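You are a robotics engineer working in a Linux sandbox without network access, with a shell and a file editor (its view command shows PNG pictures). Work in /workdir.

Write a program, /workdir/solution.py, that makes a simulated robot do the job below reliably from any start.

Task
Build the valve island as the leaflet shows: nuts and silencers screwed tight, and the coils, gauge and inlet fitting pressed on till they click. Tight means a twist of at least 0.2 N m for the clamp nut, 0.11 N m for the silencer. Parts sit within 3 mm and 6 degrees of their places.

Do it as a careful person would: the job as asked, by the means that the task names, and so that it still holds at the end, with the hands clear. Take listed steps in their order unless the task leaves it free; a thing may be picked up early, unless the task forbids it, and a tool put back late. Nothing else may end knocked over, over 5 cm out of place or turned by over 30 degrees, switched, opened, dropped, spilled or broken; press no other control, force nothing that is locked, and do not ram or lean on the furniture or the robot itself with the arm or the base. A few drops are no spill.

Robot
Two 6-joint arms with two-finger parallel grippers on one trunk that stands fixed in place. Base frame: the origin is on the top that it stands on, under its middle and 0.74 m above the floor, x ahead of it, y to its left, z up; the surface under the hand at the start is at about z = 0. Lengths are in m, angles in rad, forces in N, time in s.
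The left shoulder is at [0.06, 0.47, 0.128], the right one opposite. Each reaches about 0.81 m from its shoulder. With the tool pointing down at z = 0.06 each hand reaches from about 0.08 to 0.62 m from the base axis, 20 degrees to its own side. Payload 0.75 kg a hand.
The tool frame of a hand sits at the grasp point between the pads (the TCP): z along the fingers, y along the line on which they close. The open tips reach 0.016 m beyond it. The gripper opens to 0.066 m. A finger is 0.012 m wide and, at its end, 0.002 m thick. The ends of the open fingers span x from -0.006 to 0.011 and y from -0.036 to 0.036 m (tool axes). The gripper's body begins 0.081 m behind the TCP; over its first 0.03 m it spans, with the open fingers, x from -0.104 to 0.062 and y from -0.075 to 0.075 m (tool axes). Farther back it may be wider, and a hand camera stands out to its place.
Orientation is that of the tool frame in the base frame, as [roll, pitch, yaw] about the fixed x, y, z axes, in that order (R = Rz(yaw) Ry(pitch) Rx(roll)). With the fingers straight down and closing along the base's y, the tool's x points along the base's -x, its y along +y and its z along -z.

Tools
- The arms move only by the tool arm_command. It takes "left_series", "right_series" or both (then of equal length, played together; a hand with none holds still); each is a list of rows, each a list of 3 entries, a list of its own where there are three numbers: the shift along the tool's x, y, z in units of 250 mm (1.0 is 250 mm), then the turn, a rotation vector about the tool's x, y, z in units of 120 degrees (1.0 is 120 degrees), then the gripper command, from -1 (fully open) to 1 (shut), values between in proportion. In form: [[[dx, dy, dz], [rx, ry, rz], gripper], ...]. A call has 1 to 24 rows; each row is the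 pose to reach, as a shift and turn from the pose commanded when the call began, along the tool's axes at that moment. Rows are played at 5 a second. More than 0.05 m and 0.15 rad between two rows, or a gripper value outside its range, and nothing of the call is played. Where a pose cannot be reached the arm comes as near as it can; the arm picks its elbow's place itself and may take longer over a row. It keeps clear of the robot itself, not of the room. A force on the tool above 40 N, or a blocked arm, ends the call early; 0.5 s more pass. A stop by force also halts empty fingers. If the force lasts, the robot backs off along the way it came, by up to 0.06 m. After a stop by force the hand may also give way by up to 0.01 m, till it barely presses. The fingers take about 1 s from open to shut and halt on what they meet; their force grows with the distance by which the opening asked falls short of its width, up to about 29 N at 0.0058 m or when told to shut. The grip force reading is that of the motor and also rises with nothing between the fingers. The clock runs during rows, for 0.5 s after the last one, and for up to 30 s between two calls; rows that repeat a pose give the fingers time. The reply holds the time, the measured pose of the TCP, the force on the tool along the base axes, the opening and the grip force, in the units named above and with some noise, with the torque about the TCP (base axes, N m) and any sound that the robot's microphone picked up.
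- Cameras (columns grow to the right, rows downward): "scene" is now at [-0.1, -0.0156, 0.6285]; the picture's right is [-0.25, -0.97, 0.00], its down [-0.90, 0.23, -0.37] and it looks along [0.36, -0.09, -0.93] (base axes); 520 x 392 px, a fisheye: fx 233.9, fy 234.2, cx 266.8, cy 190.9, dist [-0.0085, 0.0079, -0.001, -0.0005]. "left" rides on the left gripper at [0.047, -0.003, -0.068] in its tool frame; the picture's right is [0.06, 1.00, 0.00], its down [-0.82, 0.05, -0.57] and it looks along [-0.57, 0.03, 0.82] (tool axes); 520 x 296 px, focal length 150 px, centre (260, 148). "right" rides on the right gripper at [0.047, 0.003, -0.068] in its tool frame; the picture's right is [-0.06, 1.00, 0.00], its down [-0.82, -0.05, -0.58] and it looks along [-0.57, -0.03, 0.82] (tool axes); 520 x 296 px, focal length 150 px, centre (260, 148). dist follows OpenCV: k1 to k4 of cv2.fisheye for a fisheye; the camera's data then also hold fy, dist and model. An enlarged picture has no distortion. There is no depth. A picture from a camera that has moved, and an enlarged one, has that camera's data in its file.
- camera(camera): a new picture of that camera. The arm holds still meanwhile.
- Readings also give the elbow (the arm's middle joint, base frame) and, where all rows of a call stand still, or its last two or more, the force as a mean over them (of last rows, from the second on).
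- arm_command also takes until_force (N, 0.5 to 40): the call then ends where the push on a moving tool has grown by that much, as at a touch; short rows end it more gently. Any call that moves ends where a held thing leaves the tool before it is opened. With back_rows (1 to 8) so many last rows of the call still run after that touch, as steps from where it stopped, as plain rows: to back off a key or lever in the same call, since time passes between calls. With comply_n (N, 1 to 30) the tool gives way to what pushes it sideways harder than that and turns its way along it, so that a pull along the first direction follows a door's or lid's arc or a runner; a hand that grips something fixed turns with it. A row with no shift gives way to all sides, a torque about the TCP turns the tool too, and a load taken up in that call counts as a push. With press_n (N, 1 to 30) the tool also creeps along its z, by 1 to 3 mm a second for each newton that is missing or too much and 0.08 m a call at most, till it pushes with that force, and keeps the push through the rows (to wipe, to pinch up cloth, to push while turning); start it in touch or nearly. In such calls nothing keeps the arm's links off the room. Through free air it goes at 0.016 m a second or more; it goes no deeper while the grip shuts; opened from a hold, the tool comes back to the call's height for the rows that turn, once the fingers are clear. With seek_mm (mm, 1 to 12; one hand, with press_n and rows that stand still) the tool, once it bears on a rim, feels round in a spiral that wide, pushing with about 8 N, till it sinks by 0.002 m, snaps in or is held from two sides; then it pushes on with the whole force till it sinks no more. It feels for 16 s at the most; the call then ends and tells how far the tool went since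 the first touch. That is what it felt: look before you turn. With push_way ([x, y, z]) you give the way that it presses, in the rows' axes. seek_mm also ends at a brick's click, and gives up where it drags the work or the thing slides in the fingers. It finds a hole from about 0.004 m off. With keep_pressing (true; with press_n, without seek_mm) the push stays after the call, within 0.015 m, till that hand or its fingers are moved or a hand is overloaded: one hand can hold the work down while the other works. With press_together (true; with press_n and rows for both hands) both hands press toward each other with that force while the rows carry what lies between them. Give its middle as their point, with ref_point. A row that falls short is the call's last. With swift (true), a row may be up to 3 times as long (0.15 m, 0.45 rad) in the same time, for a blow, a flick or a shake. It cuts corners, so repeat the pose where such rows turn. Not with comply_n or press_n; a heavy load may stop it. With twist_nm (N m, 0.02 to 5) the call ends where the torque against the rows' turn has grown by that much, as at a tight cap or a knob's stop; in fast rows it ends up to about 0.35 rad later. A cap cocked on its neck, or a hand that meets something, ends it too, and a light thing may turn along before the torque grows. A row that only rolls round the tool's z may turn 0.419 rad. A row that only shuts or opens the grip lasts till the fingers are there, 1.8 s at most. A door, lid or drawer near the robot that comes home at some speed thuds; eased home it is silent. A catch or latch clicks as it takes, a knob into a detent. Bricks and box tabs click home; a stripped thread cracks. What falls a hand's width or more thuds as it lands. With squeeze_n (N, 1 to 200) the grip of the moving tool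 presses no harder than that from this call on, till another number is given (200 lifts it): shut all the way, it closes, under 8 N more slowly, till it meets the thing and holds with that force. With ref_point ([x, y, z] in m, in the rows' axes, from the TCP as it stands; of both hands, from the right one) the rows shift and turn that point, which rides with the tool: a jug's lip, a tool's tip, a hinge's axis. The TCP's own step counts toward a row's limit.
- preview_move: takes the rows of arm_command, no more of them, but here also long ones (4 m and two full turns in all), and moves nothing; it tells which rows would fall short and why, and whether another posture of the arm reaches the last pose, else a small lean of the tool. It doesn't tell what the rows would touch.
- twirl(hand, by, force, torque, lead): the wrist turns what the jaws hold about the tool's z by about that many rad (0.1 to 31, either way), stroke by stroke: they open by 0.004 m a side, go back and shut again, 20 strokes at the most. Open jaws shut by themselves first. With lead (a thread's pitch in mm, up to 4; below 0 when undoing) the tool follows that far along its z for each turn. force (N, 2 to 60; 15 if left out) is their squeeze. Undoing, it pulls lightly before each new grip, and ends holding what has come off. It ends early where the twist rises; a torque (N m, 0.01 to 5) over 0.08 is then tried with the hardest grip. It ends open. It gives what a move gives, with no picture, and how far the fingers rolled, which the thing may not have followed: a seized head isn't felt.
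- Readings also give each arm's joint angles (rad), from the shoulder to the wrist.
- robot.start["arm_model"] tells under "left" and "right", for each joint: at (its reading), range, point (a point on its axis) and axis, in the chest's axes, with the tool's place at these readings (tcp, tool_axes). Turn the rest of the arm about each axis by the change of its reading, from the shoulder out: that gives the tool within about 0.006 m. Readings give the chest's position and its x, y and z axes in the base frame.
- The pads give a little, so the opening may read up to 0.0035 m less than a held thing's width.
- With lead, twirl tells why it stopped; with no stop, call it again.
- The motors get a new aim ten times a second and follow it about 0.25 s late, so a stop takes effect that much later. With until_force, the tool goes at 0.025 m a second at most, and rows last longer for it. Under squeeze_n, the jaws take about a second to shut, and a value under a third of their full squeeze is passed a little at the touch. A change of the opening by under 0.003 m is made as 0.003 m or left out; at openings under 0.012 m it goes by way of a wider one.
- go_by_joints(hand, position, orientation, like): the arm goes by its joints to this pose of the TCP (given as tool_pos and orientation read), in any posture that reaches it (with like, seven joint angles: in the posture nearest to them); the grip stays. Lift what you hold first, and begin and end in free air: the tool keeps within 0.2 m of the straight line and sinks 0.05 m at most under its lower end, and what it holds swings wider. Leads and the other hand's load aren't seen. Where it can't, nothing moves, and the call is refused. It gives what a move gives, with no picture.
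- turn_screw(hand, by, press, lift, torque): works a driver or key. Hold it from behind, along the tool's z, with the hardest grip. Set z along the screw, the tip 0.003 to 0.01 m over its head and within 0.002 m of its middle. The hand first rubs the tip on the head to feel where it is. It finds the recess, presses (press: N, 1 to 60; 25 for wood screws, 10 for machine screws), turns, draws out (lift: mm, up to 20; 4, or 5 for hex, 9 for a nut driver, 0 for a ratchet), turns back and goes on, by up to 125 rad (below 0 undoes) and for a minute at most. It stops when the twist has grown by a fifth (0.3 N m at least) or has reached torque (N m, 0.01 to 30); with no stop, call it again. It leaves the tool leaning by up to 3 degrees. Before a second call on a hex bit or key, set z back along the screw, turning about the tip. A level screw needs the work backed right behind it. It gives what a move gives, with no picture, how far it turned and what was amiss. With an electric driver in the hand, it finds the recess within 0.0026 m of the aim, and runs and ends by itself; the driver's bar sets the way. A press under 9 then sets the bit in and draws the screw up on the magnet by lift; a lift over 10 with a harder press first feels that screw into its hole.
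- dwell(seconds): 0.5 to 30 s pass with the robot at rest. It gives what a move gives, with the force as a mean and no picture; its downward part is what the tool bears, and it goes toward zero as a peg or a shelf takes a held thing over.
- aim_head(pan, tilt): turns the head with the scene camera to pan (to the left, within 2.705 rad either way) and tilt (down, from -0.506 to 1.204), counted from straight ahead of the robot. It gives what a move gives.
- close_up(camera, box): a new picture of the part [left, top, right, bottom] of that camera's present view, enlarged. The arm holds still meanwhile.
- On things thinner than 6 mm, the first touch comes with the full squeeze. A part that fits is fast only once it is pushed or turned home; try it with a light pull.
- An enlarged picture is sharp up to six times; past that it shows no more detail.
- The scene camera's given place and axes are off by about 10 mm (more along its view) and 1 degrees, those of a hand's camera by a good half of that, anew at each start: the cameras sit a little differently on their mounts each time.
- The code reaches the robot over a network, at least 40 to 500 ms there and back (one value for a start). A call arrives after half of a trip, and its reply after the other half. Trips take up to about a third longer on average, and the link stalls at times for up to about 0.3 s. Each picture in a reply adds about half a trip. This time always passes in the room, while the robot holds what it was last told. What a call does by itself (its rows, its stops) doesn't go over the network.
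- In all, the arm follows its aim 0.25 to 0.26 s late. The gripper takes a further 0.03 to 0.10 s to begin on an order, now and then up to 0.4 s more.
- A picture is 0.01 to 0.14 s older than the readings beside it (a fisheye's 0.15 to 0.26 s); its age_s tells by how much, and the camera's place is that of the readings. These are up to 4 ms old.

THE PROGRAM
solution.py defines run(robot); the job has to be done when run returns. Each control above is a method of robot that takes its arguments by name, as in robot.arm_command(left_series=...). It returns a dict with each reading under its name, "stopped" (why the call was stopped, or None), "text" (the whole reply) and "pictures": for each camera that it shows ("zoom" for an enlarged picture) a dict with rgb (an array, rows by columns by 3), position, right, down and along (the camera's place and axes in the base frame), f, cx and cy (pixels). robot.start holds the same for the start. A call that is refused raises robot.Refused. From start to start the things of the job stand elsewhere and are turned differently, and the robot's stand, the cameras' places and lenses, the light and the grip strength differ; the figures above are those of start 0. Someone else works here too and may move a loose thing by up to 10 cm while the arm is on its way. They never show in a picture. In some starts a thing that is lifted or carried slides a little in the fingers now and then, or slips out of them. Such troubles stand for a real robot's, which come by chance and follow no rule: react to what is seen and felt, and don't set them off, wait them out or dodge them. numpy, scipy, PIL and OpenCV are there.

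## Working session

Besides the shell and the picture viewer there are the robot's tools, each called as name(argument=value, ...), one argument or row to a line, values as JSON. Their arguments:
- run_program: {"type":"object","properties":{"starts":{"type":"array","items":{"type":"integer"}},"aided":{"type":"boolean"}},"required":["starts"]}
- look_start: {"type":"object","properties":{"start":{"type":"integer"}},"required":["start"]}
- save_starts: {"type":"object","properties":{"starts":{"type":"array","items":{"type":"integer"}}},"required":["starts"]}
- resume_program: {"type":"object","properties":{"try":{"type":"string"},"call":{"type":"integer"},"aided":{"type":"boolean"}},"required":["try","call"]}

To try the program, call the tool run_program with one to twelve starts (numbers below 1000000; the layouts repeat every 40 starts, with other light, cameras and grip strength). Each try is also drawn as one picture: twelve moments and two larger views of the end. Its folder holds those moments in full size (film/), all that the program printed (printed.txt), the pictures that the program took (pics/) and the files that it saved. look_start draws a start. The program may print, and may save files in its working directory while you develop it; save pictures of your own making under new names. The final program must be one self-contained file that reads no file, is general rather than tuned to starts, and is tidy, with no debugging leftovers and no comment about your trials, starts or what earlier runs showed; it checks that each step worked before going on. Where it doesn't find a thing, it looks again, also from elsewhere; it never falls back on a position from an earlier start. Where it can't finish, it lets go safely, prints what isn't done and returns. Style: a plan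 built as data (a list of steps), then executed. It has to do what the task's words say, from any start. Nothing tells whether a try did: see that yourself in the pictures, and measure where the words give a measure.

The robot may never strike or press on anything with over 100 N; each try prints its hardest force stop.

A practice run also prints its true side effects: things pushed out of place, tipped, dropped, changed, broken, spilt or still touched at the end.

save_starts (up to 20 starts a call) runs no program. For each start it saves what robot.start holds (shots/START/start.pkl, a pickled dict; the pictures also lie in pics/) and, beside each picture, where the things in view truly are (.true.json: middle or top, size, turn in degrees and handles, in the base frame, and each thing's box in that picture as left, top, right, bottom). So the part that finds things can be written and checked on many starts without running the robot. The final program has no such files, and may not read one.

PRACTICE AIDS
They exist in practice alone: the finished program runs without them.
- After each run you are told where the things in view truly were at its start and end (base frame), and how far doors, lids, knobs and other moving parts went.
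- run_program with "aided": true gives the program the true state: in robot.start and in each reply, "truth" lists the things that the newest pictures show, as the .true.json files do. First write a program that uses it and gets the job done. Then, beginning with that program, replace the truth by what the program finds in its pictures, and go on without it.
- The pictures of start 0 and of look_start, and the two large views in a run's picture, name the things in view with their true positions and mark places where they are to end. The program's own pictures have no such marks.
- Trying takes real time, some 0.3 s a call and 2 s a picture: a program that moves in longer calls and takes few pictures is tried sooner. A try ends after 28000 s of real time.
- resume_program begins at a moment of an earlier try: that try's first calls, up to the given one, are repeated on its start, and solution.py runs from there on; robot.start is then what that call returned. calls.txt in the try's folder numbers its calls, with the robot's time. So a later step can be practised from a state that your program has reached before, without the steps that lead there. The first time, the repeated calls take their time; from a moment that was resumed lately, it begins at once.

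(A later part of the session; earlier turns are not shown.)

```bash
cd /workdir && cat src/30_parts.py src/40_vision.py
```

```text
# ---------------------------------------------------------------- the things of the job
# The manifold's frame: x to the right as seen from its label, y to the rear, origin on its top face.

STATIONS = (-60, -20, 20, 60)
STUDS = ((-92, -14), (92, -14))
REAR_PORTS = ((-137.2, 17.6), (137.2, 17.6))
FRONT_PORTS = ((-137.5, -19.1), (137.5, -19.1))
HOLDER_HOLES = ((-75, 4.9), (-25, 4.9), (25, 4.15), (75, 4.15))
MANIFOLD_TOP, RACK_TOP, HOLDER_TOP = 30, 14, 18


def manifold_shape():
    s = Shape(4).box((310.7, 69.3), -25, 0, STEEL).box((348, 70), -30, -25, BLACK)
    for rear, front, stud in zip(REAR_PORTS, FRONT_PORTS, STUDS):
        s.disc(5.2, 0, STEEL, rear).disc(4, 0, STEEL, front).round(2.7, 0, 60, STEEL, stud)
    for x in STATIONS:
        for y in (-10, 0, 10):
            s.disc(2.35, 0, BLACK, (x, y))
        for y in (-21, 21):
            s.round(2.85, 0, 16.3, STEEL, (x, y))
    return s


def holder_shape():
    s = Shape(4).box((196, 36.4), -HOLDER_TOP, 0, BLACK)
    for x, radius in HOLDER_HOLES:
        s.disc(radius, 0, BLACK, (x, 0))
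    return with_tabs(s, 29, -HOLDER_TOP)


def rack_shape():
    return with_tabs(Shape(4).box((178, 42), -RACK_TOP, 0, BLACK), 32, -RACK_TOP)


def with_tabs(shape, y, z):
    for side in (-1, 1):
        shape.box((22, 22), z, z + 3, STEEL, (0, side * y)).round(5, z + 3, z + 7, STEEL, (0, side * y))
    return shape


def valve_shape(paint):
    return (Shape(2.5).box((24, 58), 0, 32, paint).round(4.5, 32, 53.5, BRASS, (0, 15), rims=(True, False))
            .round(4.5, 53.5, 55, BRASS, (0, 15), tip=3, rims=(False, True)))


def plate_shape(size, height, paint, holes, step):
    s = Shape(step).box(size, 0, height, paint)
    for at, radius in holes:
        s.disc(radius, height, BLACK, at).disc(radius, 0, BLACK, at, -EZ)
    return s


def seal_shape():
    holes = [((0, y), 2.65) for y in (-10, 0, 10)] + [((0, y), 3.3) for y in (-21, 21)]
    return plate_shape((24, 56), 6, GREEN, holes, 2.2)


def bar_shape():
    return plate_shape((208, 18), 10, STEEL, [((x, 0), 3.6) for x, _ in STUDS], 3)


def coil_shape():
    return Shape().box((23, 23), 0, 26, BLACK).disc(7.7, 26, STEEL).disc(4.8, 26, BLACK).disc(4.8, 0, BLACK, up=-EZ)


def nut_shape():
    return (Shape().round(8, 0, 5, BRASS, rims=(True, False)).polygon(12, 13, 5, 15, BRASS)
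            .disc(3.25, 15, BLACK).disc(3.25, 0, BLACK, up=-EZ))


def gauge_shape():
    return (Shape().round(3.8, 0, 12, STEEL, rims=(True, False)).polygon(6, 6.5, 12, 20, BRASS)
            .round(16, 20, 36, BLACK).disc(14.2, 36, STEEL))


def fitting_shape():
    return (Shape(1.5).round(3.8, 0, 11, STEEL, rims=(True, False)).polygon(6, 8.8, 11, 20, STEEL)
            .round(7.3, 20, 30, STEEL, rims=(False, False)).round(8, 30, 34, BLUE).disc(4, 34, BLACK))


def silencer_shape():
    return (Shape(1.8).round(3.6, 0, 3, BRASS, tip=4.4, rims=(True, False)).round(4.8, 3, 8, BRASS, rims=(False, False))
            .polygon(6, 11, 8, 16, BRASS).round(9, 16, 44, SINTER, rims=(False, False))
            .round(9, 44, 47, SINTER, tip=6.5, rims=(False, True)))


@dataclass(eq=False)
class Kind:
    """A sort of part. Its frame has z up as it is installed, and the origin under its middle."""
    name: str
    shape: Shape
    paint: int          # the colour by which it is first noticed
    count: int
    rests: list         # directions of its own that may point down when it lies still
    turns: int = 1      # it looks the same after this share of a turn about z
    flips: bool = False  # it is the same upside down

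    def __post_init__(self):
        self.cloud = self.shape.cloud
        self.corners = self.cloud[ConvexHull(self.cloud).vertices]
        self.centre = EZ * self.cloud[:, 2].max() / 2
        self.radius = np.linalg.norm(self.corners - self.centre, axis=1).max()
        self.area = self.shape.skin[self.shape.skin[:, 7] == self.paint, 6].sum() / 6
        flips = [np.eye(4)] + [pose(rot(EX * np.pi), 2 * self.centre)] * self.flips
        self.symmetries = [spin(2 * np.pi * k / self.turns) @ F for F in flips for k in range(self.turns)]

    def resting(self, down, yaw, spot):
        """Its pose when it rests with that direction down and its middle over the spot."""
        down = unit(np.asarray(down, float))
        R = rot(EZ * yaw) @ (rot(EX * np.pi) if down[2] > 0.999 else swing(down, -EZ))
        height = ((self.corners - self.centre) @ down).max()
        return pose(R, np.asarray(spot) + EZ * height - R @ self.centre)


BOX_RESTS = [-EZ, EX, -EX, EY, -EY]
KINDS = {k.name: k for k in (
    Kind("blue valve", valve_shape(BLUE), BLUE, 2, BOX_RESTS + [(0, -0.49, 0.87)]),
    Kind("red valve", valve_shape(RED), RED, 1, BOX_RESTS + [(0, -0.49, 0.87)]),
    Kind("seal plate", seal_shape(), GREEN, 4, [-EZ, EX], 2, True),
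    Kind("silencer", silencer_shape(), SINTER, 2, [EY + 0.02 * EZ, EZ], 6),
    Kind("clamp nut", nut_shape(), BRASS, 2, [-EZ, EZ, circle(12, np.pi / 12)[0]], 12),
    Kind("clamp bar", bar_shape(), STEEL, 1, [-EZ, EY], 2, True),
    Kind("silver valve", valve_shape(STEEL), STEEL, 1, BOX_RESTS + [(0, -0.49, 0.87)]),
    Kind("gauge", gauge_shape(), BLACK, 1, [-EZ, EZ, EY, (0, 0.85, -0.52)], 24),
    Kind("coil", coil_shape(), BLACK, 4, [-EZ, EZ, EX], 4),
    Kind("inlet fitting", fitting_shape(), BLUE, 1, [EY - 0.03 * EZ, -EZ, EZ], 6),
)}
MANIFOLD, HOLDER, RACK = manifold_shape(), holder_shape(), rack_shape()


@dataclass(eq=False)
class Part:
    """One real part and where it is believed to be."""
    kind: Kind
    T: np.ndarray
    score: float = 1.0

    @property
    def middle(self):
        return apply(self.T, self.kind.centre)


# ---------------------------------------------------------------- pictures and model fitting

NO_SOLIDS = np.zeros((0, FACES, 4))
LOOSE = np.array([0.05, 0.05, 0.05, 0.5, 0.5, 0.5])


def ramp(x, zero, one):
    return np.clip((x - zero) / (one - zero), 0, 1)


def chroma(rgb):
    """Red and blue against green, as logarithms, and the brightness."""
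    smooth = cv2.GaussianBlur(rgb.astype(np.float32), (0, 0), 0.8) + 4
    return np.log(smooth[..., 0] / smooth[..., 1]), np.log(smooth[..., 2] / smooth[..., 1]), smooth.max(2)


def colour_gains(rgb):
    """Gains that take the colour cast out of a camera, judged by the teal bench."""
    red, blue, light = chroma(rgb)
    bench = (red < -0.2) & (np.abs(blue) < 0.2) & (light > 50)
    if bench.mean() < 0.05:
        return np.ones(3)
    cast = np.array([0.7 * (np.median(red[bench]) + 0.38), 0, np.median(blue[bench]) + 0.01])
    return np.exp(-np.clip(cast, -0.1, 0.1))


class View:
    """A pinhole picture and the camera's pose."""

    def __init__(self, rgb, f, centre, T):
        self.rgb, self.f, self.centre, self.T = rgb, f, np.asarray(centre, float), T
        self.size = np.array(rgb.shape[1::-1])
        self.cache = {}

    @staticmethod
    def of(picture, gains, T=None):
        rgb = picture["rgb"] * gains.astype(np.float32)
        return View(rgb, picture["f"], (picture["cx"] - 0.5, picture["cy"] - 0.5), camera_pose(picture) if T is None else T)

    def at(self, T):
        """The same picture with the camera's pose given anew."""
        view = View(self.rgb, self.f, self.centre, T)
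        view.cache = self.cache
        return view

    def halved(self):
        if "half" not in self.cache:
            w, h = self.size // 2
            rgb = cv2.resize(self.rgb[:2 * h, :2 * w], (w, h), interpolation=cv2.INTER_AREA)
            self.cache["half"] = View(rgb, self.f / 2, (self.centre - 0.5) / 2, self.T)
        return self.cache["half"].at(self.T)

    def coarse(self, point, grain):
        """The picture, shrunk until a pixel at the point is about as large as the grain."""
        view = self
        while view.scale(point) * grain > 1.45:
            view = view.halved()
        return view

    @property
    def eye(self):
        return self.T[:3, 3]

    def scale(self, point):
        """Pixels per metre at the point."""
        return self.f / max((point - self.eye) @ self.T[:3, 2], 0.02)

    def project(self, points):
        local = (points - self.eye) @ self.T[:3, :3]
        return np.where(local[..., 2:] > 5e-3, local[..., :2] / np.maximum(local[..., 2:], 5e-3) * self.f + self.centre, -1e4)

    def shows(self, uv, margin=3):
        return ((uv >= margin) & (uv <= self.size - 1 - margin)).all(-1)

    def ray(self, uv):
        return self.T[:3, :3] @ np.r_[(np.asarray(uv) - self.centre) / self.f, 1]

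    def hit(self, uv, height):
        ray = self.ray(uv)
        return self.eye + ray * (height - self.eye[2]) / min(ray[2], -1e-3)

    def turned(self, R, f, centre, size):
        """What a camera in the same place would see with other axes; NaN where this one saw nothing."""
        def matrix(f, c):
            return np.array([[f, 0, c[0]], [0, f, c[1]], [0, 0, 1]])
        H = matrix(self.f, self.centre) @ self.T[:3, :3].T @ R @ np.linalg.inv(matrix(f, centre))
        rgb = cv2.warpPerspective(self.rgb, H, tuple(int(s) for s in size), flags=cv2.INTER_LINEAR | cv2.WARP_INVERSE_MAP,
                                  borderValue=(np.nan,) * 3)
        return View(rgb, f, centre, pose(R, self.eye))

    def facing(self, point, grain, half):
        """A small view straight at the point, with pixels of the given size there."""
        R = swing(self.T[:3, 2], unit(point - self.eye)) @ self.T[:3, :3]
        return self.coarse(point, grain).turned(R, norm(point - self.eye) / grain, (half, half), (2 * half + 1,) * 2)

    @property
    def tone(self):
        if "tone" not in self.cache:
            self.cache["tone"] = cv2.GaussianBlur(16 * np.sqrt(self.rgb + 6), (0, 0), 0.7)
        return self.cache["tone"]

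    @property
    def paints(self):
        """For each paint, how well every pixel agrees with it."""
        if "paints" not in self.cache:
            red, blue, light = chroma(self.rgb)
            is_blue, is_red = ramp(blue, 0.18, 0.36), ramp(red, 0.55, 0.85)
            warm = ramp(red, -0.36, -0.18) * (1 - is_red)
            brass = warm * ramp(blue, -0.25, -0.45)
            sinter = ramp(red, 0.0, 0.12) * (1 - is_red) * ramp(blue, -0.1, -0.22) * (1 - 0.7 * ramp(blue, -0.6, -0.9))
            green = ramp(blue, -0.18, -0.32) * ramp(red, -0.3, -0.45)
            grey = ramp(red, -0.2, -0.09) * ramp(red, 0.35, 0.2) * ramp(np.abs(blue + 0.05), 0.28, 0.18)
            dark = ramp(light, 62, 38) * (1 - is_blue) * (1 - is_red) * (1 - brass)
            black = np.maximum(dark, grey * (0.3 + 0.7 * ramp(light, 105, 65)))
            steel = grey * ramp(light, 40, 75)
            self.cache["paints"] = np.nan_to_num(np.array([is_blue, is_red, brass, sinter, green, black, steel]), nan=0.3)
        return self.cache["paints"]

    def paint_at(self, paint, uv):
        pixel = np.clip(np.rint(uv), 0, self.size - 1).astype(int)
        return self.paints[paint.astype(int), pixel[..., 1], pixel[..., 0]]

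    def edge_maps(self):
        """For eight directions, how near every pixel is to an edge that runs that way."""
        gx, gy = cv2.Sobel(self.tone, -1, 1, 0) / 4, cv2.Sobel(self.tone, -1, 0, 1) / 4
        xx, xy, yy = (gx * gx).sum(2), (gx * gy).sum(2), (gy * gy).sum(2)
        energy = xx + yy + 1e-6
        strength, maps = ramp(np.sqrt(energy), 4, 22), []
        for a in np.arange(8) * np.pi / 4:
            along = np.clip(((xx - yy) * np.cos(a) + 2 * xy * np.sin(a)) / energy, 0, 1)
            maps.append(cv2.GaussianBlur(np.nan_to_num(strength * along ** 3, nan=0.3).astype(np.float32), (0, 0), 0.7))
        return np.array(maps)


def camera_pose(picture):
    u, _, v = np.linalg.svd(np.array([picture["right"], picture["down"], picture["along"]]).T)
    return pose(u @ v, picture["position"])


def visible(shape, T, eye, blockers=NO_SOLIDS, most=None):
    """The edge and skin samples of a placed shape that can be seen from the eye, in the shape's frame."""
    back = inv(T)
    eye, blockers, result = apply(back, eye), moved_solids(blockers, back), []
    for rows, limit in ((shape.outline(eye), most), (shape.surface(eye), most or 400)):
        if limit and len(rows) > limit:
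            rows = rows[(np.arange(limit) * 0.6180339887 % 1 * len(rows)).astype(int)]
        rows = rows[~hidden(shape.solid, eye, rows[:, :3])]
        result.append(rows[~hidden(blockers, eye, rows[:, :3], 0.3 * MM)])
    return result


def trace(view, T, edges):
    """Edge samples in a picture: pixel, normal (outward at the outline), whether on the outline, whether shown."""
    points = apply(T, edges[:, :3])
    uv = view.project(points)
    along, out = (view.project(points + 1e-4 * edges[:, k:k + 3] @ T[:3, :3].T) - uv for k in (3, 6))
    normal = unit(along)[:, ::-1] * (1, -1)
    normal *= np.where((normal * out).sum(1) < 0, -1, 1)[:, None]
    return uv, normal, np.abs(edges[:, 6:9]).sum(1) > 0, view.shows(uv)


def match_edges(view, T, edges, reach):
    """The picture's edge that is likeliest for each sample: samples, pixel, normal, offset, strength."""
    uv, normal, border, shown = trace(view, T, edges)
    edges, uv, normal, border = edges[shown], uv[shown], normal[shown], border[shown]
    if not len(edges):
        return edges, uv, normal, np.zeros(0), np.zeros(0)
    steps = np.arange(-np.ceil(reach) - 1, np.ceil(reach) + 1.1, 0.5)
    grid, along = uv[:, None] + normal[:, None] * steps[:, None], normal[:, None, ::-1] * (1, -1)
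    lines = [cv2.remap(view.tone, (grid + k * along).astype(np.float32), None, cv2.INTER_LINEAR,
                       borderMode=cv2.BORDER_REPLICATE) for k in (-1.2, 0, 1.2)]
    profile = np.nan_to_num(sum(lines) / 3)
    slope = np.linalg.norm(profile[:, 2:] - profile[:, :-2], axis=2)
    askew = np.linalg.norm(np.nan_to_num(lines[2] - lines[0]), axis=2)[:, 2:-2] / 2.4
    before, here, after = slope[:, :-2], slope[:, 1:-1], slope[:, 2:]
    strength = ramp(here, 3, 13) * ramp(askew / (here + 1e-6), 0.9, 0.4) * (here >= after) * (here > before)
    paint = edges[:, 10:11]
    inner, outer = (view.paint_at(paint, grid[:, 2:-2] + k * normal[:, None]) for k in (-1.8, 1.8))
    speckled = (paint == SINTER) * 0.4
    merit = strength * (1 + here / 120) * np.where(border[:, None], 0.6 - speckled + (0.4 + speckled) * (inner - outer).clip(-0.5), 1)
    best = (merit * np.exp(-0.5 * (steps[2:-2] / (0.7 * reach)) ** 2)).argmax(1)
    pick = np.arange(len(best)), best
    offset = steps[2:-2][best] + (0.25 * (before - after) / np.minimum(before - 2 * here + after, -1e-6))[pick].clip(-0.3, 0.3)
    return edges, uv + normal * offset[:, None], normal, offset, strength[pick] * (merit[pick] > 0)


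@dataclass
class Fit:
    T: np.ndarray
    score: float
    edges: float = 0.0
    seen: float = 0.0                       # the length of edge in sight, mm
    information: np.ndarray = field(default=None, repr=False)


def refine(views, shape, T, reaches, spread=LOOSE, blockers=NO_SOLIDS, pivot=None, expected=None):
    """Moves a shape until its edges lie on those of the pictures, which share one camera pose.

    reaches are search widths in mm; spread tells how far the pose may stray from the expected one,
    along and about the axes in which the camera's pose is given; pivot is a point of the shape.
    """
    pivot = shape.edge[:, :3].mean(0) if pivot is None else pivot
    expected = T if expected is None else expected
    stiffness, information = 1 / np.asarray(spread) ** 2, np.zeros((6, 6))
    for stage, reach in enumerate(reaches):
        if stage in (0, 2):
            edges, skin = visible(shape, T, views[0].eye, blockers)
        matches, middle = [], apply(T, pivot)
        for view in views:
            view = view.coarse(middle, reach * MM / 3.5)
            scale = view.scale(middle) * MM
            matches.append((view, max(1.5, reach * scale), np.hypot(0.4, 0.12 * scale), match_edges(view, T, edges, max(1.5, reach * scale))))
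        for tightness in (0.6, 0.45, 0.33):
            middle = apply(T, pivot)
            information, pull = np.zeros((6, 6)), np.zeros(6)
            for view, width, noise, (used, target, normal, _, strength) in matches:
                points = apply(T, used[:, :3])
                local = (points - view.eye) @ view.T[:3, :3]
                depth = np.maximum(local[:, 2:], 5e-3)
                error = ((view.project(points) - target) * normal).sum(1)
                way = np.c_[normal, -(normal * local[:, :2]).sum(1) / depth[:, 0]] * view.f / depth @ view.T[:3, :3].T
                J = np.c_[way, np.cross(points - middle, way)]
                weight = strength * used[:, 9] / 6 / noise ** 2 / (1 + (error / max(1.5 * noise, tightness * width)) ** 2) ** 2
                information += J.T * weight @ J
                pull += J.T @ (weight * error)
            stray = np.r_[middle - apply(expected, pivot), rotvec(T[:3, :3] @ expected[:3, :3].T)]
            step = -np.linalg.solve(information + np.diag(stiffness), pull + stiffness * stray)
            T = shift(*(middle + step[:3])) @ pose(rot(step[3:])) @ shift(*-middle) @ T
    fit = judge(views[-1], T, edges, skin, apply(T, pivot))
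    fit.score *= 0.5 + 0.5 * ramp(fit.seen, 15, 70)
    fit.information = information
    return fit


def judge(view, T, edges, skin, middle):
    """How well a picture bears out a pose, by edges, by colour and by the lack of that colour all round."""
    view = view.coarse(middle, 0.35 * MM)
    slack = max(0.9, 0.45 * MM * view.scale(middle))
    used, uv, normal, offset, strength = match_edges(view, T, edges, 2 * slack)
    pixels = view.project(apply(T, skin[:, :3]))
    shown = view.shows(pixels)
    if len(used) < 8:
        return Fit(T, 0.0)
    sharp = np.average(strength * np.exp(-0.5 * (offset / slack) ** 2), weights=used[:, 9])
    colour = np.average(view.paint_at(skin[shown, 4], pixels[shown]), weights=skin[shown, 3]) if shown.any() else 0
    border = np.abs(used[:, 6:9]).sum(1) > 0
    spill = np.average(view.paint_at(used[:, 10], uv + 3 * slack * normal), weights=used[:, 9] * border + 1e-9)
    return Fit(T, 0.6 * sharp + 0.4 * colour - 0.15 * spill, sharp, used[:, 9].sum())


def sweep(view, shape, poses, middle, reach, grain, blockers=NO_SOLIDS, best=5):
    """Slides each pose across the line of sight; returns the best as (score, pose, new line of sight)."""
    radius = max(np.linalg.norm(apply(poses[0], shape.edge[:, :3]) - middle, axis=1).max(), 0.01)
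    steps = int(np.ceil(reach / grain))
    half = int(1.15 * radius / grain) + 4
    small = view.facing(middle, grain, half + steps)
    maps = np.concatenate([small.edge_maps(), small.paints]).astype(np.float32)
    windows = np.lib.stride_tricks.sliding_window_view(maps, (2 * steps + 1,) * 2, (1, 2))
    found = []
    for T in poses:
        edges, skin = visible(shape, T, small.eye, blockers, most=130)
        if len(edges) < 10 or not len(skin):
            continue
        uv, normal, border, _ = trace(small, T, edges)
        way = np.rint(np.arctan2(normal[:, 1], normal[:, 0]) * 8 / np.pi) % 8
        layers = np.r_[way, 8 + skin[:, 4], 8 + edges[border, 10]].astype(int)
        pixels = np.vstack([uv, small.project(apply(T, skin[:, :3])), (uv + 2.5 * normal)[border]])
        x, y = np.clip(np.rint(pixels - steps), 0, 2 * half).astype(int).T
        weights = np.concatenate([k * w / (w.sum() + 1e-9) for k, w in ((0.6, edges[:, 9]), (0.4, skin[:, 3]), (-0.15, edges[border, 9]))])
        scores = np.tensordot(weights.astype(np.float32), windows[layers, y, x], 1)
        row, column = np.unravel_index(scores.argmax(), scores.shape)
        found.append((scores.max(), T, small.ray((column + half, row + half))))
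    return sorted(found, key=lambda item: -item[0])[:best]


ON_SUPPORT = np.array([0.05, 0.05, 2 * MM, 1.2 * DEG, 1.2 * DEG, 1.0])


def locate(views, shape, pivot, poses, reach, grain, spread=ON_SUPPORT, blockers=NO_SOLIDS, best=5, finest=0.6, level=EZ):
    """The best fit among poses that may each be off by the reach, within the plane whose normal is level."""
    middle = np.mean([apply(T, pivot) for T in poses], 0)
    fits, eye = [Fit(poses[0], 0.0)], views[0].eye
    for _, T, ray in sweep(views[0], shape, poses, middle, reach, grain, blockers, best):
        was = apply(T, pivot)
        ray = swing(unit(middle - eye), unit(ray)) @ (was - eye)
        move = eye + ray * ((was - eye) @ level) / (ray @ level + 1e-9) - was
        if norm(move) < 4 * reach + 0.01:
            reaches = np.geomspace(3 * grain / MM, finest, 4)
            fits.append(refine(views[-1:], shape, shift(*move) @ T, reaches, spread, blockers, pivot))
    return max(fits, key=lambda fit: fit.score)


def resting_poses(kind, view, pixel, floor, grain, rests):
    """Every way a part may rest on a level support with its middle at the pixel."""
    poses = []
    for down in rests:
        upright = abs(down[2]) > 0.999
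        period = 2 * np.pi / (kind.turns if upright else 1 + kind.flips)
        count = max(1, int(np.ceil(period * kind.radius / (4.5 * grain))))
        height = apply(kind.resting(down, 0, (0, 0, floor)), kind.centre)[2]
        spot = view.hit(pixel, height) * (1, 1, 0) + EZ * floor
        poses += [kind.resting(down, period * k / count, spot) for k in range(count)]
    return poses


def grain_for(kind):
    return max(0.9 * MM, kind.radius / 32)


def locate_resting(views, kind, pixel, floor, reach, blockers, finest=0.6):
    """The best fit of a part near the pixel; the way it usually rests is preferred a little."""
    grain, fits = grain_for(kind), []
    for rests, handicap in ((kind.rests[:1], 0.0), (kind.rests[1:], 0.05)):
        poses = resting_poses(kind, views[0], pixel, floor, grain, rests)
        fits.append(locate(views, kind.shape, kind.centre, poses, reach, grain, ON_SUPPORT, blockers, 3, finest))
        fits[-1].score -= handicap
        if fits[0].score > 0.85:
            break
    return max(fits, key=lambda fit: fit.score)


def needle_turn(view, T):
    """The angle of the gauge's needle in the gauge's frame."""
    spokes = circle(180)[:, None] * np.linspace(4, 10, 7)[:, None] * MM + KINDS["gauge"].centre * 2
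    uv = view.project(apply(T, spokes)).astype(np.float32)
    light = cv2.remap(view.tone, uv, None, cv2.INTER_LINEAR, borderMode=cv2.BORDER_REPLICATE).mean((1, 2))
    return np.argmin(light + np.roll(light, 1) + np.roll(light, -1)) * 2 * DEG
```

```bash
cd /workdir && cat src/50_bench.py src/60_arm.py
```

```text
# ---------------------------------------------------------------- the bench as it is believed to be

SHOULDERS = {"left": np.array([0.06, 0.47, 0.128]), "right": np.array([0.06, -0.47, 0.128])}
FROM_ABOVE = np.array([[0.0, -1, 0], [-1, 0, 0], [0, 0, -1]])
PLAN_CORNER, PLAN_SIZE = np.array([0.76, 0.78]), (1560, 880)
LEAST_SCORE = 0.5


def robot_shape():
    feet = Shape(8).round(53, 0, 12, BLACK).round(42, 12, 60, BLACK)
    for shoulder in SHOULDERS.values():
        feet.round(106, 0, 20, BLACK, shoulder[:2] / MM).round(66, 20, 165, BLACK, shoulder[:2] / MM)
    return Shape.union([(feet, np.eye(4)), (Shape(8).round(26, 50, 520, BLACK), spin(-14 * DEG, EY))])


ROBOT = robot_shape()


def plan_view(views):
    """Pictures from one place, joined as seen from straight above with a millimetre per pixel on the bench."""
    eye = views[0].eye
    centre = (PLAN_CORNER - eye[:2])[::-1] / MM
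    rgb = np.full((*PLAN_SIZE[::-1], 3), np.nan, np.float32)
    for view in views:
        inner = View(view.rgb[2:-2, 2:-2], view.f, view.centre - 2, view.T)
        tile = inner.turned(FROM_ABOVE, eye[2] / MM, centre, PLAN_SIZE).rgb
        rgb = np.where(np.isnan(rgb), tile, rgb)
    return View(rgb, eye[2] / MM, centre, pose(FROM_ABOVE, eye))


def silhouette(view, points, grow=0):
    mask = np.zeros(view.rgb.shape[:2], np.uint8)
    uv = view.project(points)
    uv = uv[(np.abs(uv) < 9e3).all(1)]
    if len(uv) > 2:
        hull = cv2.convexHull(np.rint(uv).astype(np.int32))
        cv2.fillConvexPoly(mask, hull, 1)
        if grow:
            cv2.polylines(mask, [hull], True, 1, 2 * grow)
    return mask > 0


def blobs(mask, least):
    """The connected patches of a mask as arrays of pixels, largest first."""
    count, labels, stats, _ = cv2.connectedComponentsWithStats(mask.astype(np.uint8))
    patches = []
    for i in sorted(range(1, count), key=lambda i: -stats[i, 4]):
        x, y, w, h, area = stats[i]
        if area >= least:
            patches.append(np.argwhere(labels[y:y + h, x:x + w] == i)[:, ::-1] + (x, y))
    return patches


def opened(mask, width):
    return cv2.morphologyEx(mask.astype(np.uint8), cv2.MORPH_OPEN, np.ones((width, width), np.uint8)) > 0


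def levelled(T, height):
    return pose(rot(EZ * np.arctan2(T[1, 0], T[0, 0])), (T[0, 3], T[1, 3], height))


class Bench:
    """Fixtures and parts; the holder, the rack and installed parts are kept in the manifold's frame."""

    def __init__(self):
        self.manifold = self.holder = self.rack = None
        self.leaflet = Shape()
        self.loose, self.installed = [], []

    def fixtures(self):
        return [(MANIFOLD, self.manifold), (HOLDER, self.manifold @ self.holder), (RACK, self.manifold @ self.rack)]

    def members(self, without=None):
        """Everything but the robot's arms, as (shape, pose) pairs."""
        return (self.fixtures() + [(ROBOT, np.eye(4)), (self.leaflet, np.eye(4))]
                + [(p.kind.shape, p.T) for p in self.loose if p is not without]
                + [(p.kind.shape, self.manifold @ p.T) for p in self.installed if p is not without])

    def solids(self, near, reach, without=None, skip=None):
        """The pieces that may hide something near a point."""
        solids = np.concatenate([moved_solids(s.solid, T) for s, T in self.members(without) if s is not skip])
        return solids[(solids[..., :3] @ near - solids[..., 3]).max(1) < reach]

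    def cloud(self, without=None):
        return np.vstack([apply(T, shape.cloud) for shape, T in self.members(without)])

    def island(self):
        """The manifold with what is installed on it, as one shape."""
        return Shape.union([(MANIFOLD, np.eye(4))] + [(p.kind.shape, p.T) for p in self.installed])

    def floors(self, view, pixel):
        """The heights of the supports that a thing seen at the pixel may rest on."""
        heights = []
        for shape, T in self.fixtures():
            point = view.hit(pixel, T[2, 3] + 8 * MM) - EZ * 12 * MM
            if distance_to(shape.solid[:1], apply(inv(T), [point]))[0] < 6 * MM:
                heights.append(T[2, 3])
        return heights + [0.0]

    def find_fixtures(self, plan):
        """Finds the manifold with the seal rack and the holder beside it; returns its pose as the camera has it."""
        steel, fits = opened(plan.paints[STEEL] > 0.5, 9), []
        for patch in blobs(steel, 9000):
            middle, size, angle = cv2.minAreaRect(patch.astype(np.float32))
            if 250 < max(size) < 450 and 50 < min(size) < 170:
                yaw = -np.pi / 2 - angle * DEG + np.pi / 2 * (size[0] < size[1])
                spot = plan.hit(middle, MANIFOLD_TOP * MM)
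                for half in (0, np.pi):
                    poses = [pose(rot(EZ * (yaw + half + k * DEG)), spot) for k in range(-9, 10)]
                    fit = locate([plan], MANIFOLD, np.zeros(3), poses, 0.05, 2 * MM, 3 * ON_SUPPORT, finest=1.2)
                    seals = silhouette(plan, apply(fit.T, cuboid((-0.45, -0.18), (-0.08, 0.08), (0, 0))))
                    fits.append((fit.score + 0.1 * ramp((plan.paints[GREEN][seals] > 0.5).sum(), 500, 2000), fit.T))
        if not fits or max(score for score, _ in fits) < LEAST_SCORE:
            return None
        T = max(fits, key=lambda item: item[0])[1]
        for name, shape, side, top in (("holder", HOLDER, 1, HOLDER_TOP), ("rack", RACK, -1, RACK_TOP)):
            guess = T @ shift(side * 0.315, -0.02, (top - MANIFOLD_TOP) * MM)
            fit = locate([plan], shape, np.zeros(3), [guess], 0.06, 2 * MM, 4 * ON_SUPPORT, finest=1.2)
            agrees = norm((fit.T - guess)[:2, 3]) < 0.02
            setattr(self, name, inv(T) @ (guess if agrees or fit.score < LEAST_SCORE else fit.T))
        self.manifold = np.eye(4)
        whole = Shape.union(self.fixtures())
        seen = refine([plan], whole, T, (10, 7, 5, 3, 2, 1.2), [0.02] * 3 + [1.5 * DEG] * 2 + [1], pivot=np.zeros(3)).T
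        self.manifold = levelled(seen, MANIFOLD_TOP * MM)
        return seen

    def find_leaflet(self, plan):
        """The leaflet leans back from its foot; it counts as a wall that is somewhat steeper."""
        pale = cv2.morphologyEx((plan.paints[STEEL] * (plan.rgb[..., 1] > 110) > 0.5).astype(np.uint8), cv2.MORPH_CLOSE, np.ones((5, 5)))
        pale = opened(pale, 7) & self.top(plan) & ~silhouette(plan, apply(self.manifold, MANIFOLD.cloud), 10)
        for patch in blobs(pale, 10000)[:1]:
            hull = cv2.approxPolyDP(cv2.convexHull(patch.astype(np.int32)), 8, True)[:, 0]
            corners = np.array([plan.hit(pixel, 0) for pixel in hull])
            sides = [(a, b) for a, b in zip(corners, np.roll(corners, -1, 0)) if norm(b - a) > 0.2]
            if sides:
                a, b = min(sides, key=lambda side: norm(side[0] + side[1]))
                back = unit(np.cross(b - a, EZ))
                back *= np.sign(back @ a)
                up = np.cos(15 * DEG) * EZ + np.sin(15 * DEG) * back
                wall = Shape(10).box((max(norm(b - a) / MM, 430), 10), 0, 320, STEEL, (0, 4))
                self.leaflet = Shape.union([(wall, pose(np.c_[np.cross(back, EZ), np.cross(up, np.cross(back, EZ)), up], (a + b) / 2))])

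    @staticmethod
    def top(plan):
        """The pixels within the outline of the bench's teal top."""
        red, blue, light = chroma(plan.rgb)
        teal = opened((red < -0.16) & (np.abs(blue) < 0.15) & (light > 45), 9)
        mask = np.zeros(teal.shape, np.uint8)
        patches = blobs(teal, 4000)
        if patches:
            cv2.fillConvexPoly(mask, cv2.convexHull(np.vstack(patches).astype(np.int32)), 1)
        return mask > 0

    def find_parts(self, plan, wanted, known=(), covered=None):
        """Finds up to the wanted number of each kind in a view from above, apart from those known."""
        free = self.top(plan) & ~silhouette(plan, self.leaflet.cloud, 2)
        if covered is not None:
            free &= ~covered
        for part in known:
            free &= ~silhouette(plan, apply(part.T, part.kind.corners), 2)
        for part in self.installed:
            free &= ~silhouette(plan, apply(self.manifold @ part.T, part.kind.corners), 2)
        plain = np.ones_like(free)
        for shape, T in self.fixtures():
            for piece in shape.solid:
                points = shape.edge[distance_to(piece[None], shape.edge[:, :3]) < 0.5 * MM, :3]
                plain &= ~silhouette(plan, apply(T, points), 2)
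        for x, y in [(0, 0)] + [shoulder[:2] for shoulder in SHOULDERS.values()]:
            plain &= ~silhouette(plan, ROBOT.cloud[np.hypot(*(ROBOT.cloud[:, :2] - (x, y)).T) < 0.12], 3)
        deck = silhouette(plan, apply(self.manifold, cuboid((-0.153, 0.153), (-0.032, 0.032), (0, 0))))
        places = {STEEL: plain, BLACK: plain | deck}
        wanted, found, tried = dict(wanted), [], []
        for _ in range(3):
            candidates = []
            for kind in (k for k, count in wanted.items() if count > 0):
                mask = (plan.paints[kind.paint] > 0.5) & free & places.get(kind.paint, True)
                for pixel in seeds(mask, kind):
                    if any(k is kind and norm(pixel - p) < 5 for k, p in tried):
                        continue
                    tried.append((kind, pixel))
                    for floor in self.floors(plan, pixel):
                        blockers = self.solids(plan.hit(pixel, floor), 0.07 + kind.radius)
                        fit = locate_resting([plan], kind, pixel, floor, max(0.45 * kind.radius, 0.018), blockers, 1.2)
                        candidates.append(Part(kind, fit.T, fit.score))
            before = len(found)
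            for part in sorted(candidates, key=lambda p: -p.score - 0.04 * np.log(p.kind.radius)):
                mask = silhouette(plan, apply(part.T, part.kind.corners))
                if part.score > LEAST_SCORE and wanted[part.kind] and mask.any() and free[mask].mean() > 0.55:
                    found.append(part)
                    wanted[part.kind] -= 1
                    free &= ~silhouette(plan, apply(part.T, part.kind.corners), 2)
            if len(found) == before:
                break
        return found


def seeds(mask, kind):
    """Pixels around which a part of this kind may lie, from the patches of its colour."""
    mask = opened(cv2.morphologyEx(mask.astype(np.uint8), cv2.MORPH_CLOSE, np.ones((3, 3))), 2 if kind.area < 200 else 4)
    pixels = []
    for patch in blobs(mask, 0.25 * kind.area):
        length = max(cv2.minAreaRect(patch.astype(np.float32))[1]) * MM
        if len(patch) > 12 * kind.area or length < 0.4 * kind.radius * (kind.area > 200):
            continue
        groups = [patch]
        if length > 3 * kind.radius:
            along = (patch - patch.mean(0)) @ np.linalg.svd(patch - patch.mean(0), full_matrices=False)[2][0]
            groups = np.array_split(patch[np.argsort(along)], 2)
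        pixels += [group.mean(0) for group in groups]
    return pixels[:14]


# ---------------------------------------------------------------- the robot

FULL_OPENING = 0.066
STICTION = np.array([2.7, 13.0, 6.5, 3.3, 4.0, 3.0]) * 1e-3      # how far a joint trails its aim, rad
ERROR_SPREAD = np.r_[[0.05] * 6, [0.015] * 3, [0.005] * 3, [0.012] * 3]  # joint offsets, sag, camera mount


class Setback(Exception):
    """A move or a check went wrong; the step can be tried again."""


class Link:
    """The robot's controls and its latest readings."""

    def __init__(self, robot):
        self.robot = robot
        self.readings = dict(robot.start)
        self.gains = {name: colour_gains(picture["rgb"]) for name, picture in robot.start["pictures"].items()}

    def call(self, control, **arguments):
        try:
            reply = getattr(self.robot, control)(**arguments)
        except self.robot.Refused as refusal:
            raise Setback(f"{control} was refused: {refusal}") from refusal
        self.readings.update(reply)
        DEV.call(control, arguments, reply)  #dev
        return reply

    def picture(self, camera, box=None):
        if box is None:
            return self.call("camera", camera=camera)["pictures"][camera]
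        return self.call("close_up", camera=camera, box=[float(v) for v in box])["pictures"]["zoom"]


@dataclass
class Sighting:
    """A known thing as a hand's camera saw it, kept to learn the arm's errors from."""
    joints: np.ndarray      # None for the hand's own fingers
    seen: np.ndarray        # the thing's pose in the camera's frame
    pivot: np.ndarray
    weight: np.ndarray


class Arm:
    """One arm with its hand and camera. Poses that go in and out are true ones, not the motors' readings."""

    def __init__(self, link, side):
        self.link, self.side, self.shoulder = link, side, SHOULDERS[side]
        self.errors = np.zeros(len(ERROR_SPREAD))
        self.sightings = []
        self.grip = FULL_OPENING
        self.aim = self.read = self.reading()
        self.bias, self.slack = np.zeros(6), np.zeros(6)
        self.lens = link.robot.start["pictures"][side]
        self.mounts = [inv(self.read) @ camera_pose(self.lens)]
        self.stated_mount = self.mounts[0]
        self.fresh = False

    def reading(self):
        r = self.link.readings
        return pose(Rotation.from_euler("xyz", r[self.side + "_orientation"]).as_matrix(), r[self.side + "_tool_pos"])

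    @property
    def opening(self):
        return self.link.readings[self.side + "_opening"]

    @property
    def joints(self):
        return self.joints_of(self.read)

    def joints_of(self, T):
        wrist = T[:3, 3] - HAND * T[:3, 2] - self.shoulder
        excess = max(0.0, norm(wrist) - (UPPER + FORE - 1e-5))
        return inverse(self.shoulder, shift(*(-excess * unit(wrist))) @ T)

    def deviation(self, q, errors=None):
        """By how much the joints truly stand off their readings."""
        e = self.errors if errors is None else errors
        pitch = q[..., 1] + q[..., 2] - np.pi / 2
        result = e[:6] + 0 * q
        result[..., 1] += e[6] * (np.sin(q[..., 1] + ELBOW_SET) - 0.6)
        result[..., 3] += e[7] * np.sin(q[..., 3]) * np.sin(q[..., 4])
        result[..., 4] += e[8] * np.cos(pitch + q[..., 4])
        return result

    def tool_at(self, q, errors=None):
        return forward(self.shoulder, q + self.deviation(q, errors))

    @property
    def tool(self):
        return self.tool_at(self.joints)

    def mount(self, errors=None):
        return self.stated_mount @ twist((self.errors if errors is None else errors)[9:])

    def solve(self, T):
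        """The joint readings at which the tool truly has this pose, or these poses."""
        q = inverse(self.shoulder, T)
        return q - self.deviation(q - self.errors[:6])

    def effort(self, T):
        """How awkward it is to hold these poses; infinite where the arm cannot."""
        q = self.solve(T)
        room = np.minimum(q - JOINT_LOW, JOINT_HIGH - q)
        bend = q[..., 2] + min(self.errors[2], 0)
        fine = (room > 0.07).all(-1) & (bend > 0.5) & (q[..., 4] > 0.35) & (np.abs(q[..., 0]) < 2.3) & (np.abs(q[..., 3]) < 1.5)
        return np.where(fine, 2 * ramp(bend, 1.0, 0.4) + ramp(room.min(-1), 0.3, 0) + 0.1 * np.abs(q[..., 5]), np.inf)

    # -- moving

    def rows(self, aims):
        grip = float(np.clip(1 - 2 * self.grip / FULL_OPENING, -1, 1))
        steps = [untwist(inv(self.aim) @ T) for T in aims]
        return {self.side + "_series": [[(s[:3] / 0.25).tolist(), (s[3:] / (120 * DEG)).tolist(), grip] for s in steps]}

    def play(self, aims, **options):
        """Sends poses as the motors count them; returns the last reply."""
        for first in range(0, len(aims), 24):
            batch = aims[first:first + 24]
            reply = self.link.call("arm_command", **self.rows(batch), **options)
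            self.aim, self.read, self.fresh = batch[-1], self.reading(), True
            if reply["stopped"] or "press_n" in options:
                self.resume()
                break
        return reply

    def resume(self):
        """Takes up the pose in which a stop or one of the robot's own routines has left the arm."""
        self.aim = self.read = self.reading()
        self.slack = np.clip(-self.bias, -STICTION, STICTION)

    def between(self, stops, pace=1.0):
        """Rows that lead through joint angles at a share of the top speed, and slow down at the end."""
        aims, start = [], self.joints_of(self.aim)
        for end in stops:
            probes = [forward(self.shoulder, start + (end - start) * t) for t in np.linspace(0, 1, 9)]
            longest = np.max([gap(a, b) for a, b in zip(probes, probes[1:])], 0) * 8
            count = int(max(longest[0] / 0.046, longest[1] / 0.14, np.abs(end - start).max() / 0.16) / pace) + 1
            shares = np.arange(1, count + 1) / count
            if end is stops[-1] and count > 1:
                shares = np.r_[shares[:-1], 1 - 0.4 / count, 1 - 0.12 / count, 1]
            aims += [forward(self.shoulder, start + (end - start) * t) for t in shares]
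            start = end
        return aims

    def run(self, stops, pace=1.0, hold=0, free=True, **options):
        """Goes through joint readings, with the aim led by as much as the joints will trail."""
        before = stops[-2] if len(stops) > 1 else self.joints
        change = stops[-1] - before
        lead = np.where(np.abs(change) > 4e-4, np.sign(change) * STICTION * (0.85, 0.9, 0.8, 0.85, 0.3, 0.8), self.slack)
        aims = self.between([q + self.bias for q in stops[:-1]] + [stops[-1] + self.bias + lead], pace)
        reply = self.play(aims + aims[-1:] * hold, **options)
        if free and reply["stopped"]:
            raise Setback(f"the {self.side} arm was stopped: {reply['stopped']}")
        if free:
            lag = self.joints_of(self.aim) - self.joints
            far = (np.abs(change) > 4 * STICTION) & (np.arange(6) != 4)
            self.slack = np.where(far, np.sign(change) * STICTION, np.clip(lag - self.bias, -STICTION, STICTION))
            self.bias = np.clip(lag - self.slack, -0.04, 0.04)
        return reply

    def line(self, T, pace=0.6, **options):
        """Moves the tool on a straight line."""
        start = self.tool
        distance, angle = gap(start, T)
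        count = int(max(distance / 0.025, angle / 0.3)) + 1
        turn = rotvec(start[:3, :3].T @ T[:3, :3])
        stops = [self.solve(pose(start[:3, :3] @ rot(turn * t), start[:3, 3] + (T - start)[:3, 3] * t))
                 for t in np.arange(1, count + 1) / count]
        if np.isnan(stops).any():
            raise Setback(f"the {self.side} arm cannot reach there")
        return self.run(stops, pace, **options)

    def settle(self, T, point=(0, 0, 0), across=0.4 * MM, along=1.0 * MM, yaw=0.5 * DEG, tries=5):
        """Brings a point that rides with the tool to where it is at pose T; the light joints do the fine work."""
        for attempt in range(tries + 1):
            q, tool = self.joints, self.tool
            lever = tool[:3, :3] @ point
            error = np.r_[apply(T, point) - apply(tool, point), rotvec(T[:3, :3] @ tool[:3, :3].T)]
            coarse = abs(error[2]) > along or norm(error[3:5]) > 1.0 * DEG
            if attempt == tries or not coarse and norm(error[:2]) < across and abs(error[5]) < yaw:
                return error
            J = forward(self.shoulder, q + self.deviation(q), True)[1]
            J[:3] += np.cross(J[3:].T, lever).T
            weights = 1 / np.array([0.1 * MM, 0.1 * MM, 0.3 * MM if coarse else 1.0, 0.5 * DEG, 0.5 * DEG, 0.1 * DEG])
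            used = np.array([True, coarse, coarse, True, True, True])
            step = np.zeros(6)
            step[used] = np.linalg.lstsq(J[:, used] * weights[:, None], error * weights, rcond=None)[0]
            self.run([q + step], pace=0.1, hold=1)

    def set_grip(self, opening, rows=1):
        self.grip = min(opening, FULL_OPENING)
        return self.play([self.aim] * rows)

    # -- seeing

    def look(self, around=None):
        """A picture with the camera's true pose; enlarged to the given points, if any."""
        box = None
        if around is not None:
            wide = View.of(self.lens, np.ones(3), self.tool @ self.mount())
            uv = np.clip(wide.project(around), 0, wide.size)
            size = np.clip((np.ptp(uv, axis=0) / wide.size).max() * 1.1, 0.17, 1) * wide.size
            corner = np.clip((uv.min(0) + uv.max(0) - size) / 2, 0, wide.size - size)
            box = (*corner, *(corner + size))
        picture = self.link.picture(self.side, box)
        if self.fresh and len(self.mounts) < 30:
            self.mounts.append(inv(self.read) @ camera_pose(picture))
            self.stated_mount = self.mounts[0] @ twist(np.median([untwist(inv(self.mounts[0]) @ M) for M in self.mounts], 0))
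        self.read, self.fresh = camera_pose(picture) @ inv(self.stated_mount), False
        return View.of(picture, self.link.gains[self.side], self.tool @ self.mount())

    def fingers(self):
        return moved_solids(finger_solids(self.opening), self.tool)

    def note(self, view, fit, pivot, of_fingers=False):
        """Keeps a good fit of the manifold or of the fingers for the next calibration."""
        floor = np.array([0.25 * MM] * 3 + [0.1 * DEG] * 3) * (1 if of_fingers else 1.6)
        spread = np.linalg.inv(fit.information + np.diag(1 / LOOSE ** 2)) + np.diag(floor ** 2)
        weight = np.linalg.cholesky(np.linalg.inv(spread)).T
        self.sightings.append(Sighting(None if of_fingers else self.joints, inv(view.T) @ fit.T, pivot, weight))

    def misfits(self, errors, manifold):
        result, mount = [errors / ERROR_SPREAD], self.mount(errors)
        for s in self.sightings:
            known = np.eye(4) if s.joints is None else manifold
            T = (np.eye(4) if s.joints is None else self.tool_at(s.joints, errors)) @ mount @ s.seen
            turn = cv2.Rodrigues(T[:3, :3] @ known[:3, :3].T)[0].ravel()
            result.append(s.weight @ np.r_[apply(T, s.pivot) - apply(known, s.pivot), turn])
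        return np.concatenate(result)

    def study_fingers(self, view):
        """Learns from the fingertips in a picture how the camera truly sits on the hand."""
        view, shape, tips = view.at(self.mount()), finger_edges(self.opening), EZ * 0.012
        shape.skin = table_of(np.array(mirrored([[0.004, self.opening / 2 + 0.004, 0]]))[:, 0], unit(EX - EZ), 1, BLACK)
        fit = locate([view], shape, tips, [shift(*(view.eye - tips) * k) for k in (-0.1, -0.05, 0, 0.05, 0.1)],
                     0.014, 1.2 * MM, [0.01] * 3 + [0.8 * DEG] * 3, finest=0.8, level=unit(view.eye - tips))
        DEV.show("fingers", view, shape, fit)  #dev
        if fit.edges > 0.55:
            self.note(view, fit, tips, of_fingers=True)


def calibrate(arms, manifold):
    """Fits the arms' errors and the manifold's place to all sightings; returns the manifold's pose."""
    n = len(ERROR_SPREAD)

    def placed(x):
        return pose(rot(EZ * x[-1]) @ manifold[:3, :3], manifold[:3, 3] + x[-4:-1])

    def misfits(x):
        level = (manifold[2, 3] + x[-2] - MANIFOLD_TOP * MM) / (0.5 * MM)
        return np.concatenate([arm.misfits(x[k * n:k * n + n], placed(x)) for k, arm in enumerate(arms)]
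                              + [[level], x[-4:] / (0.015, 0.015, 1, 0.02)])

    start = np.concatenate([arm.errors for arm in arms] + [np.zeros(4)])
    x = least_squares(misfits, start, x_scale=0.01, loss="soft_l1", f_scale=2, max_nfev=15).x
    for k, arm in enumerate(arms):
        arm.errors = x[k * n:k * n + n]
    DEV.say("calibrated", *[np.r_[a.errors[:9] / DEG, a.errors[9:12] / MM, a.errors[12:] / DEG] for a in arms], DEV.mmdeg(placed(x)), "rms", misfits(x).std())  #dev
    return placed(x)
```

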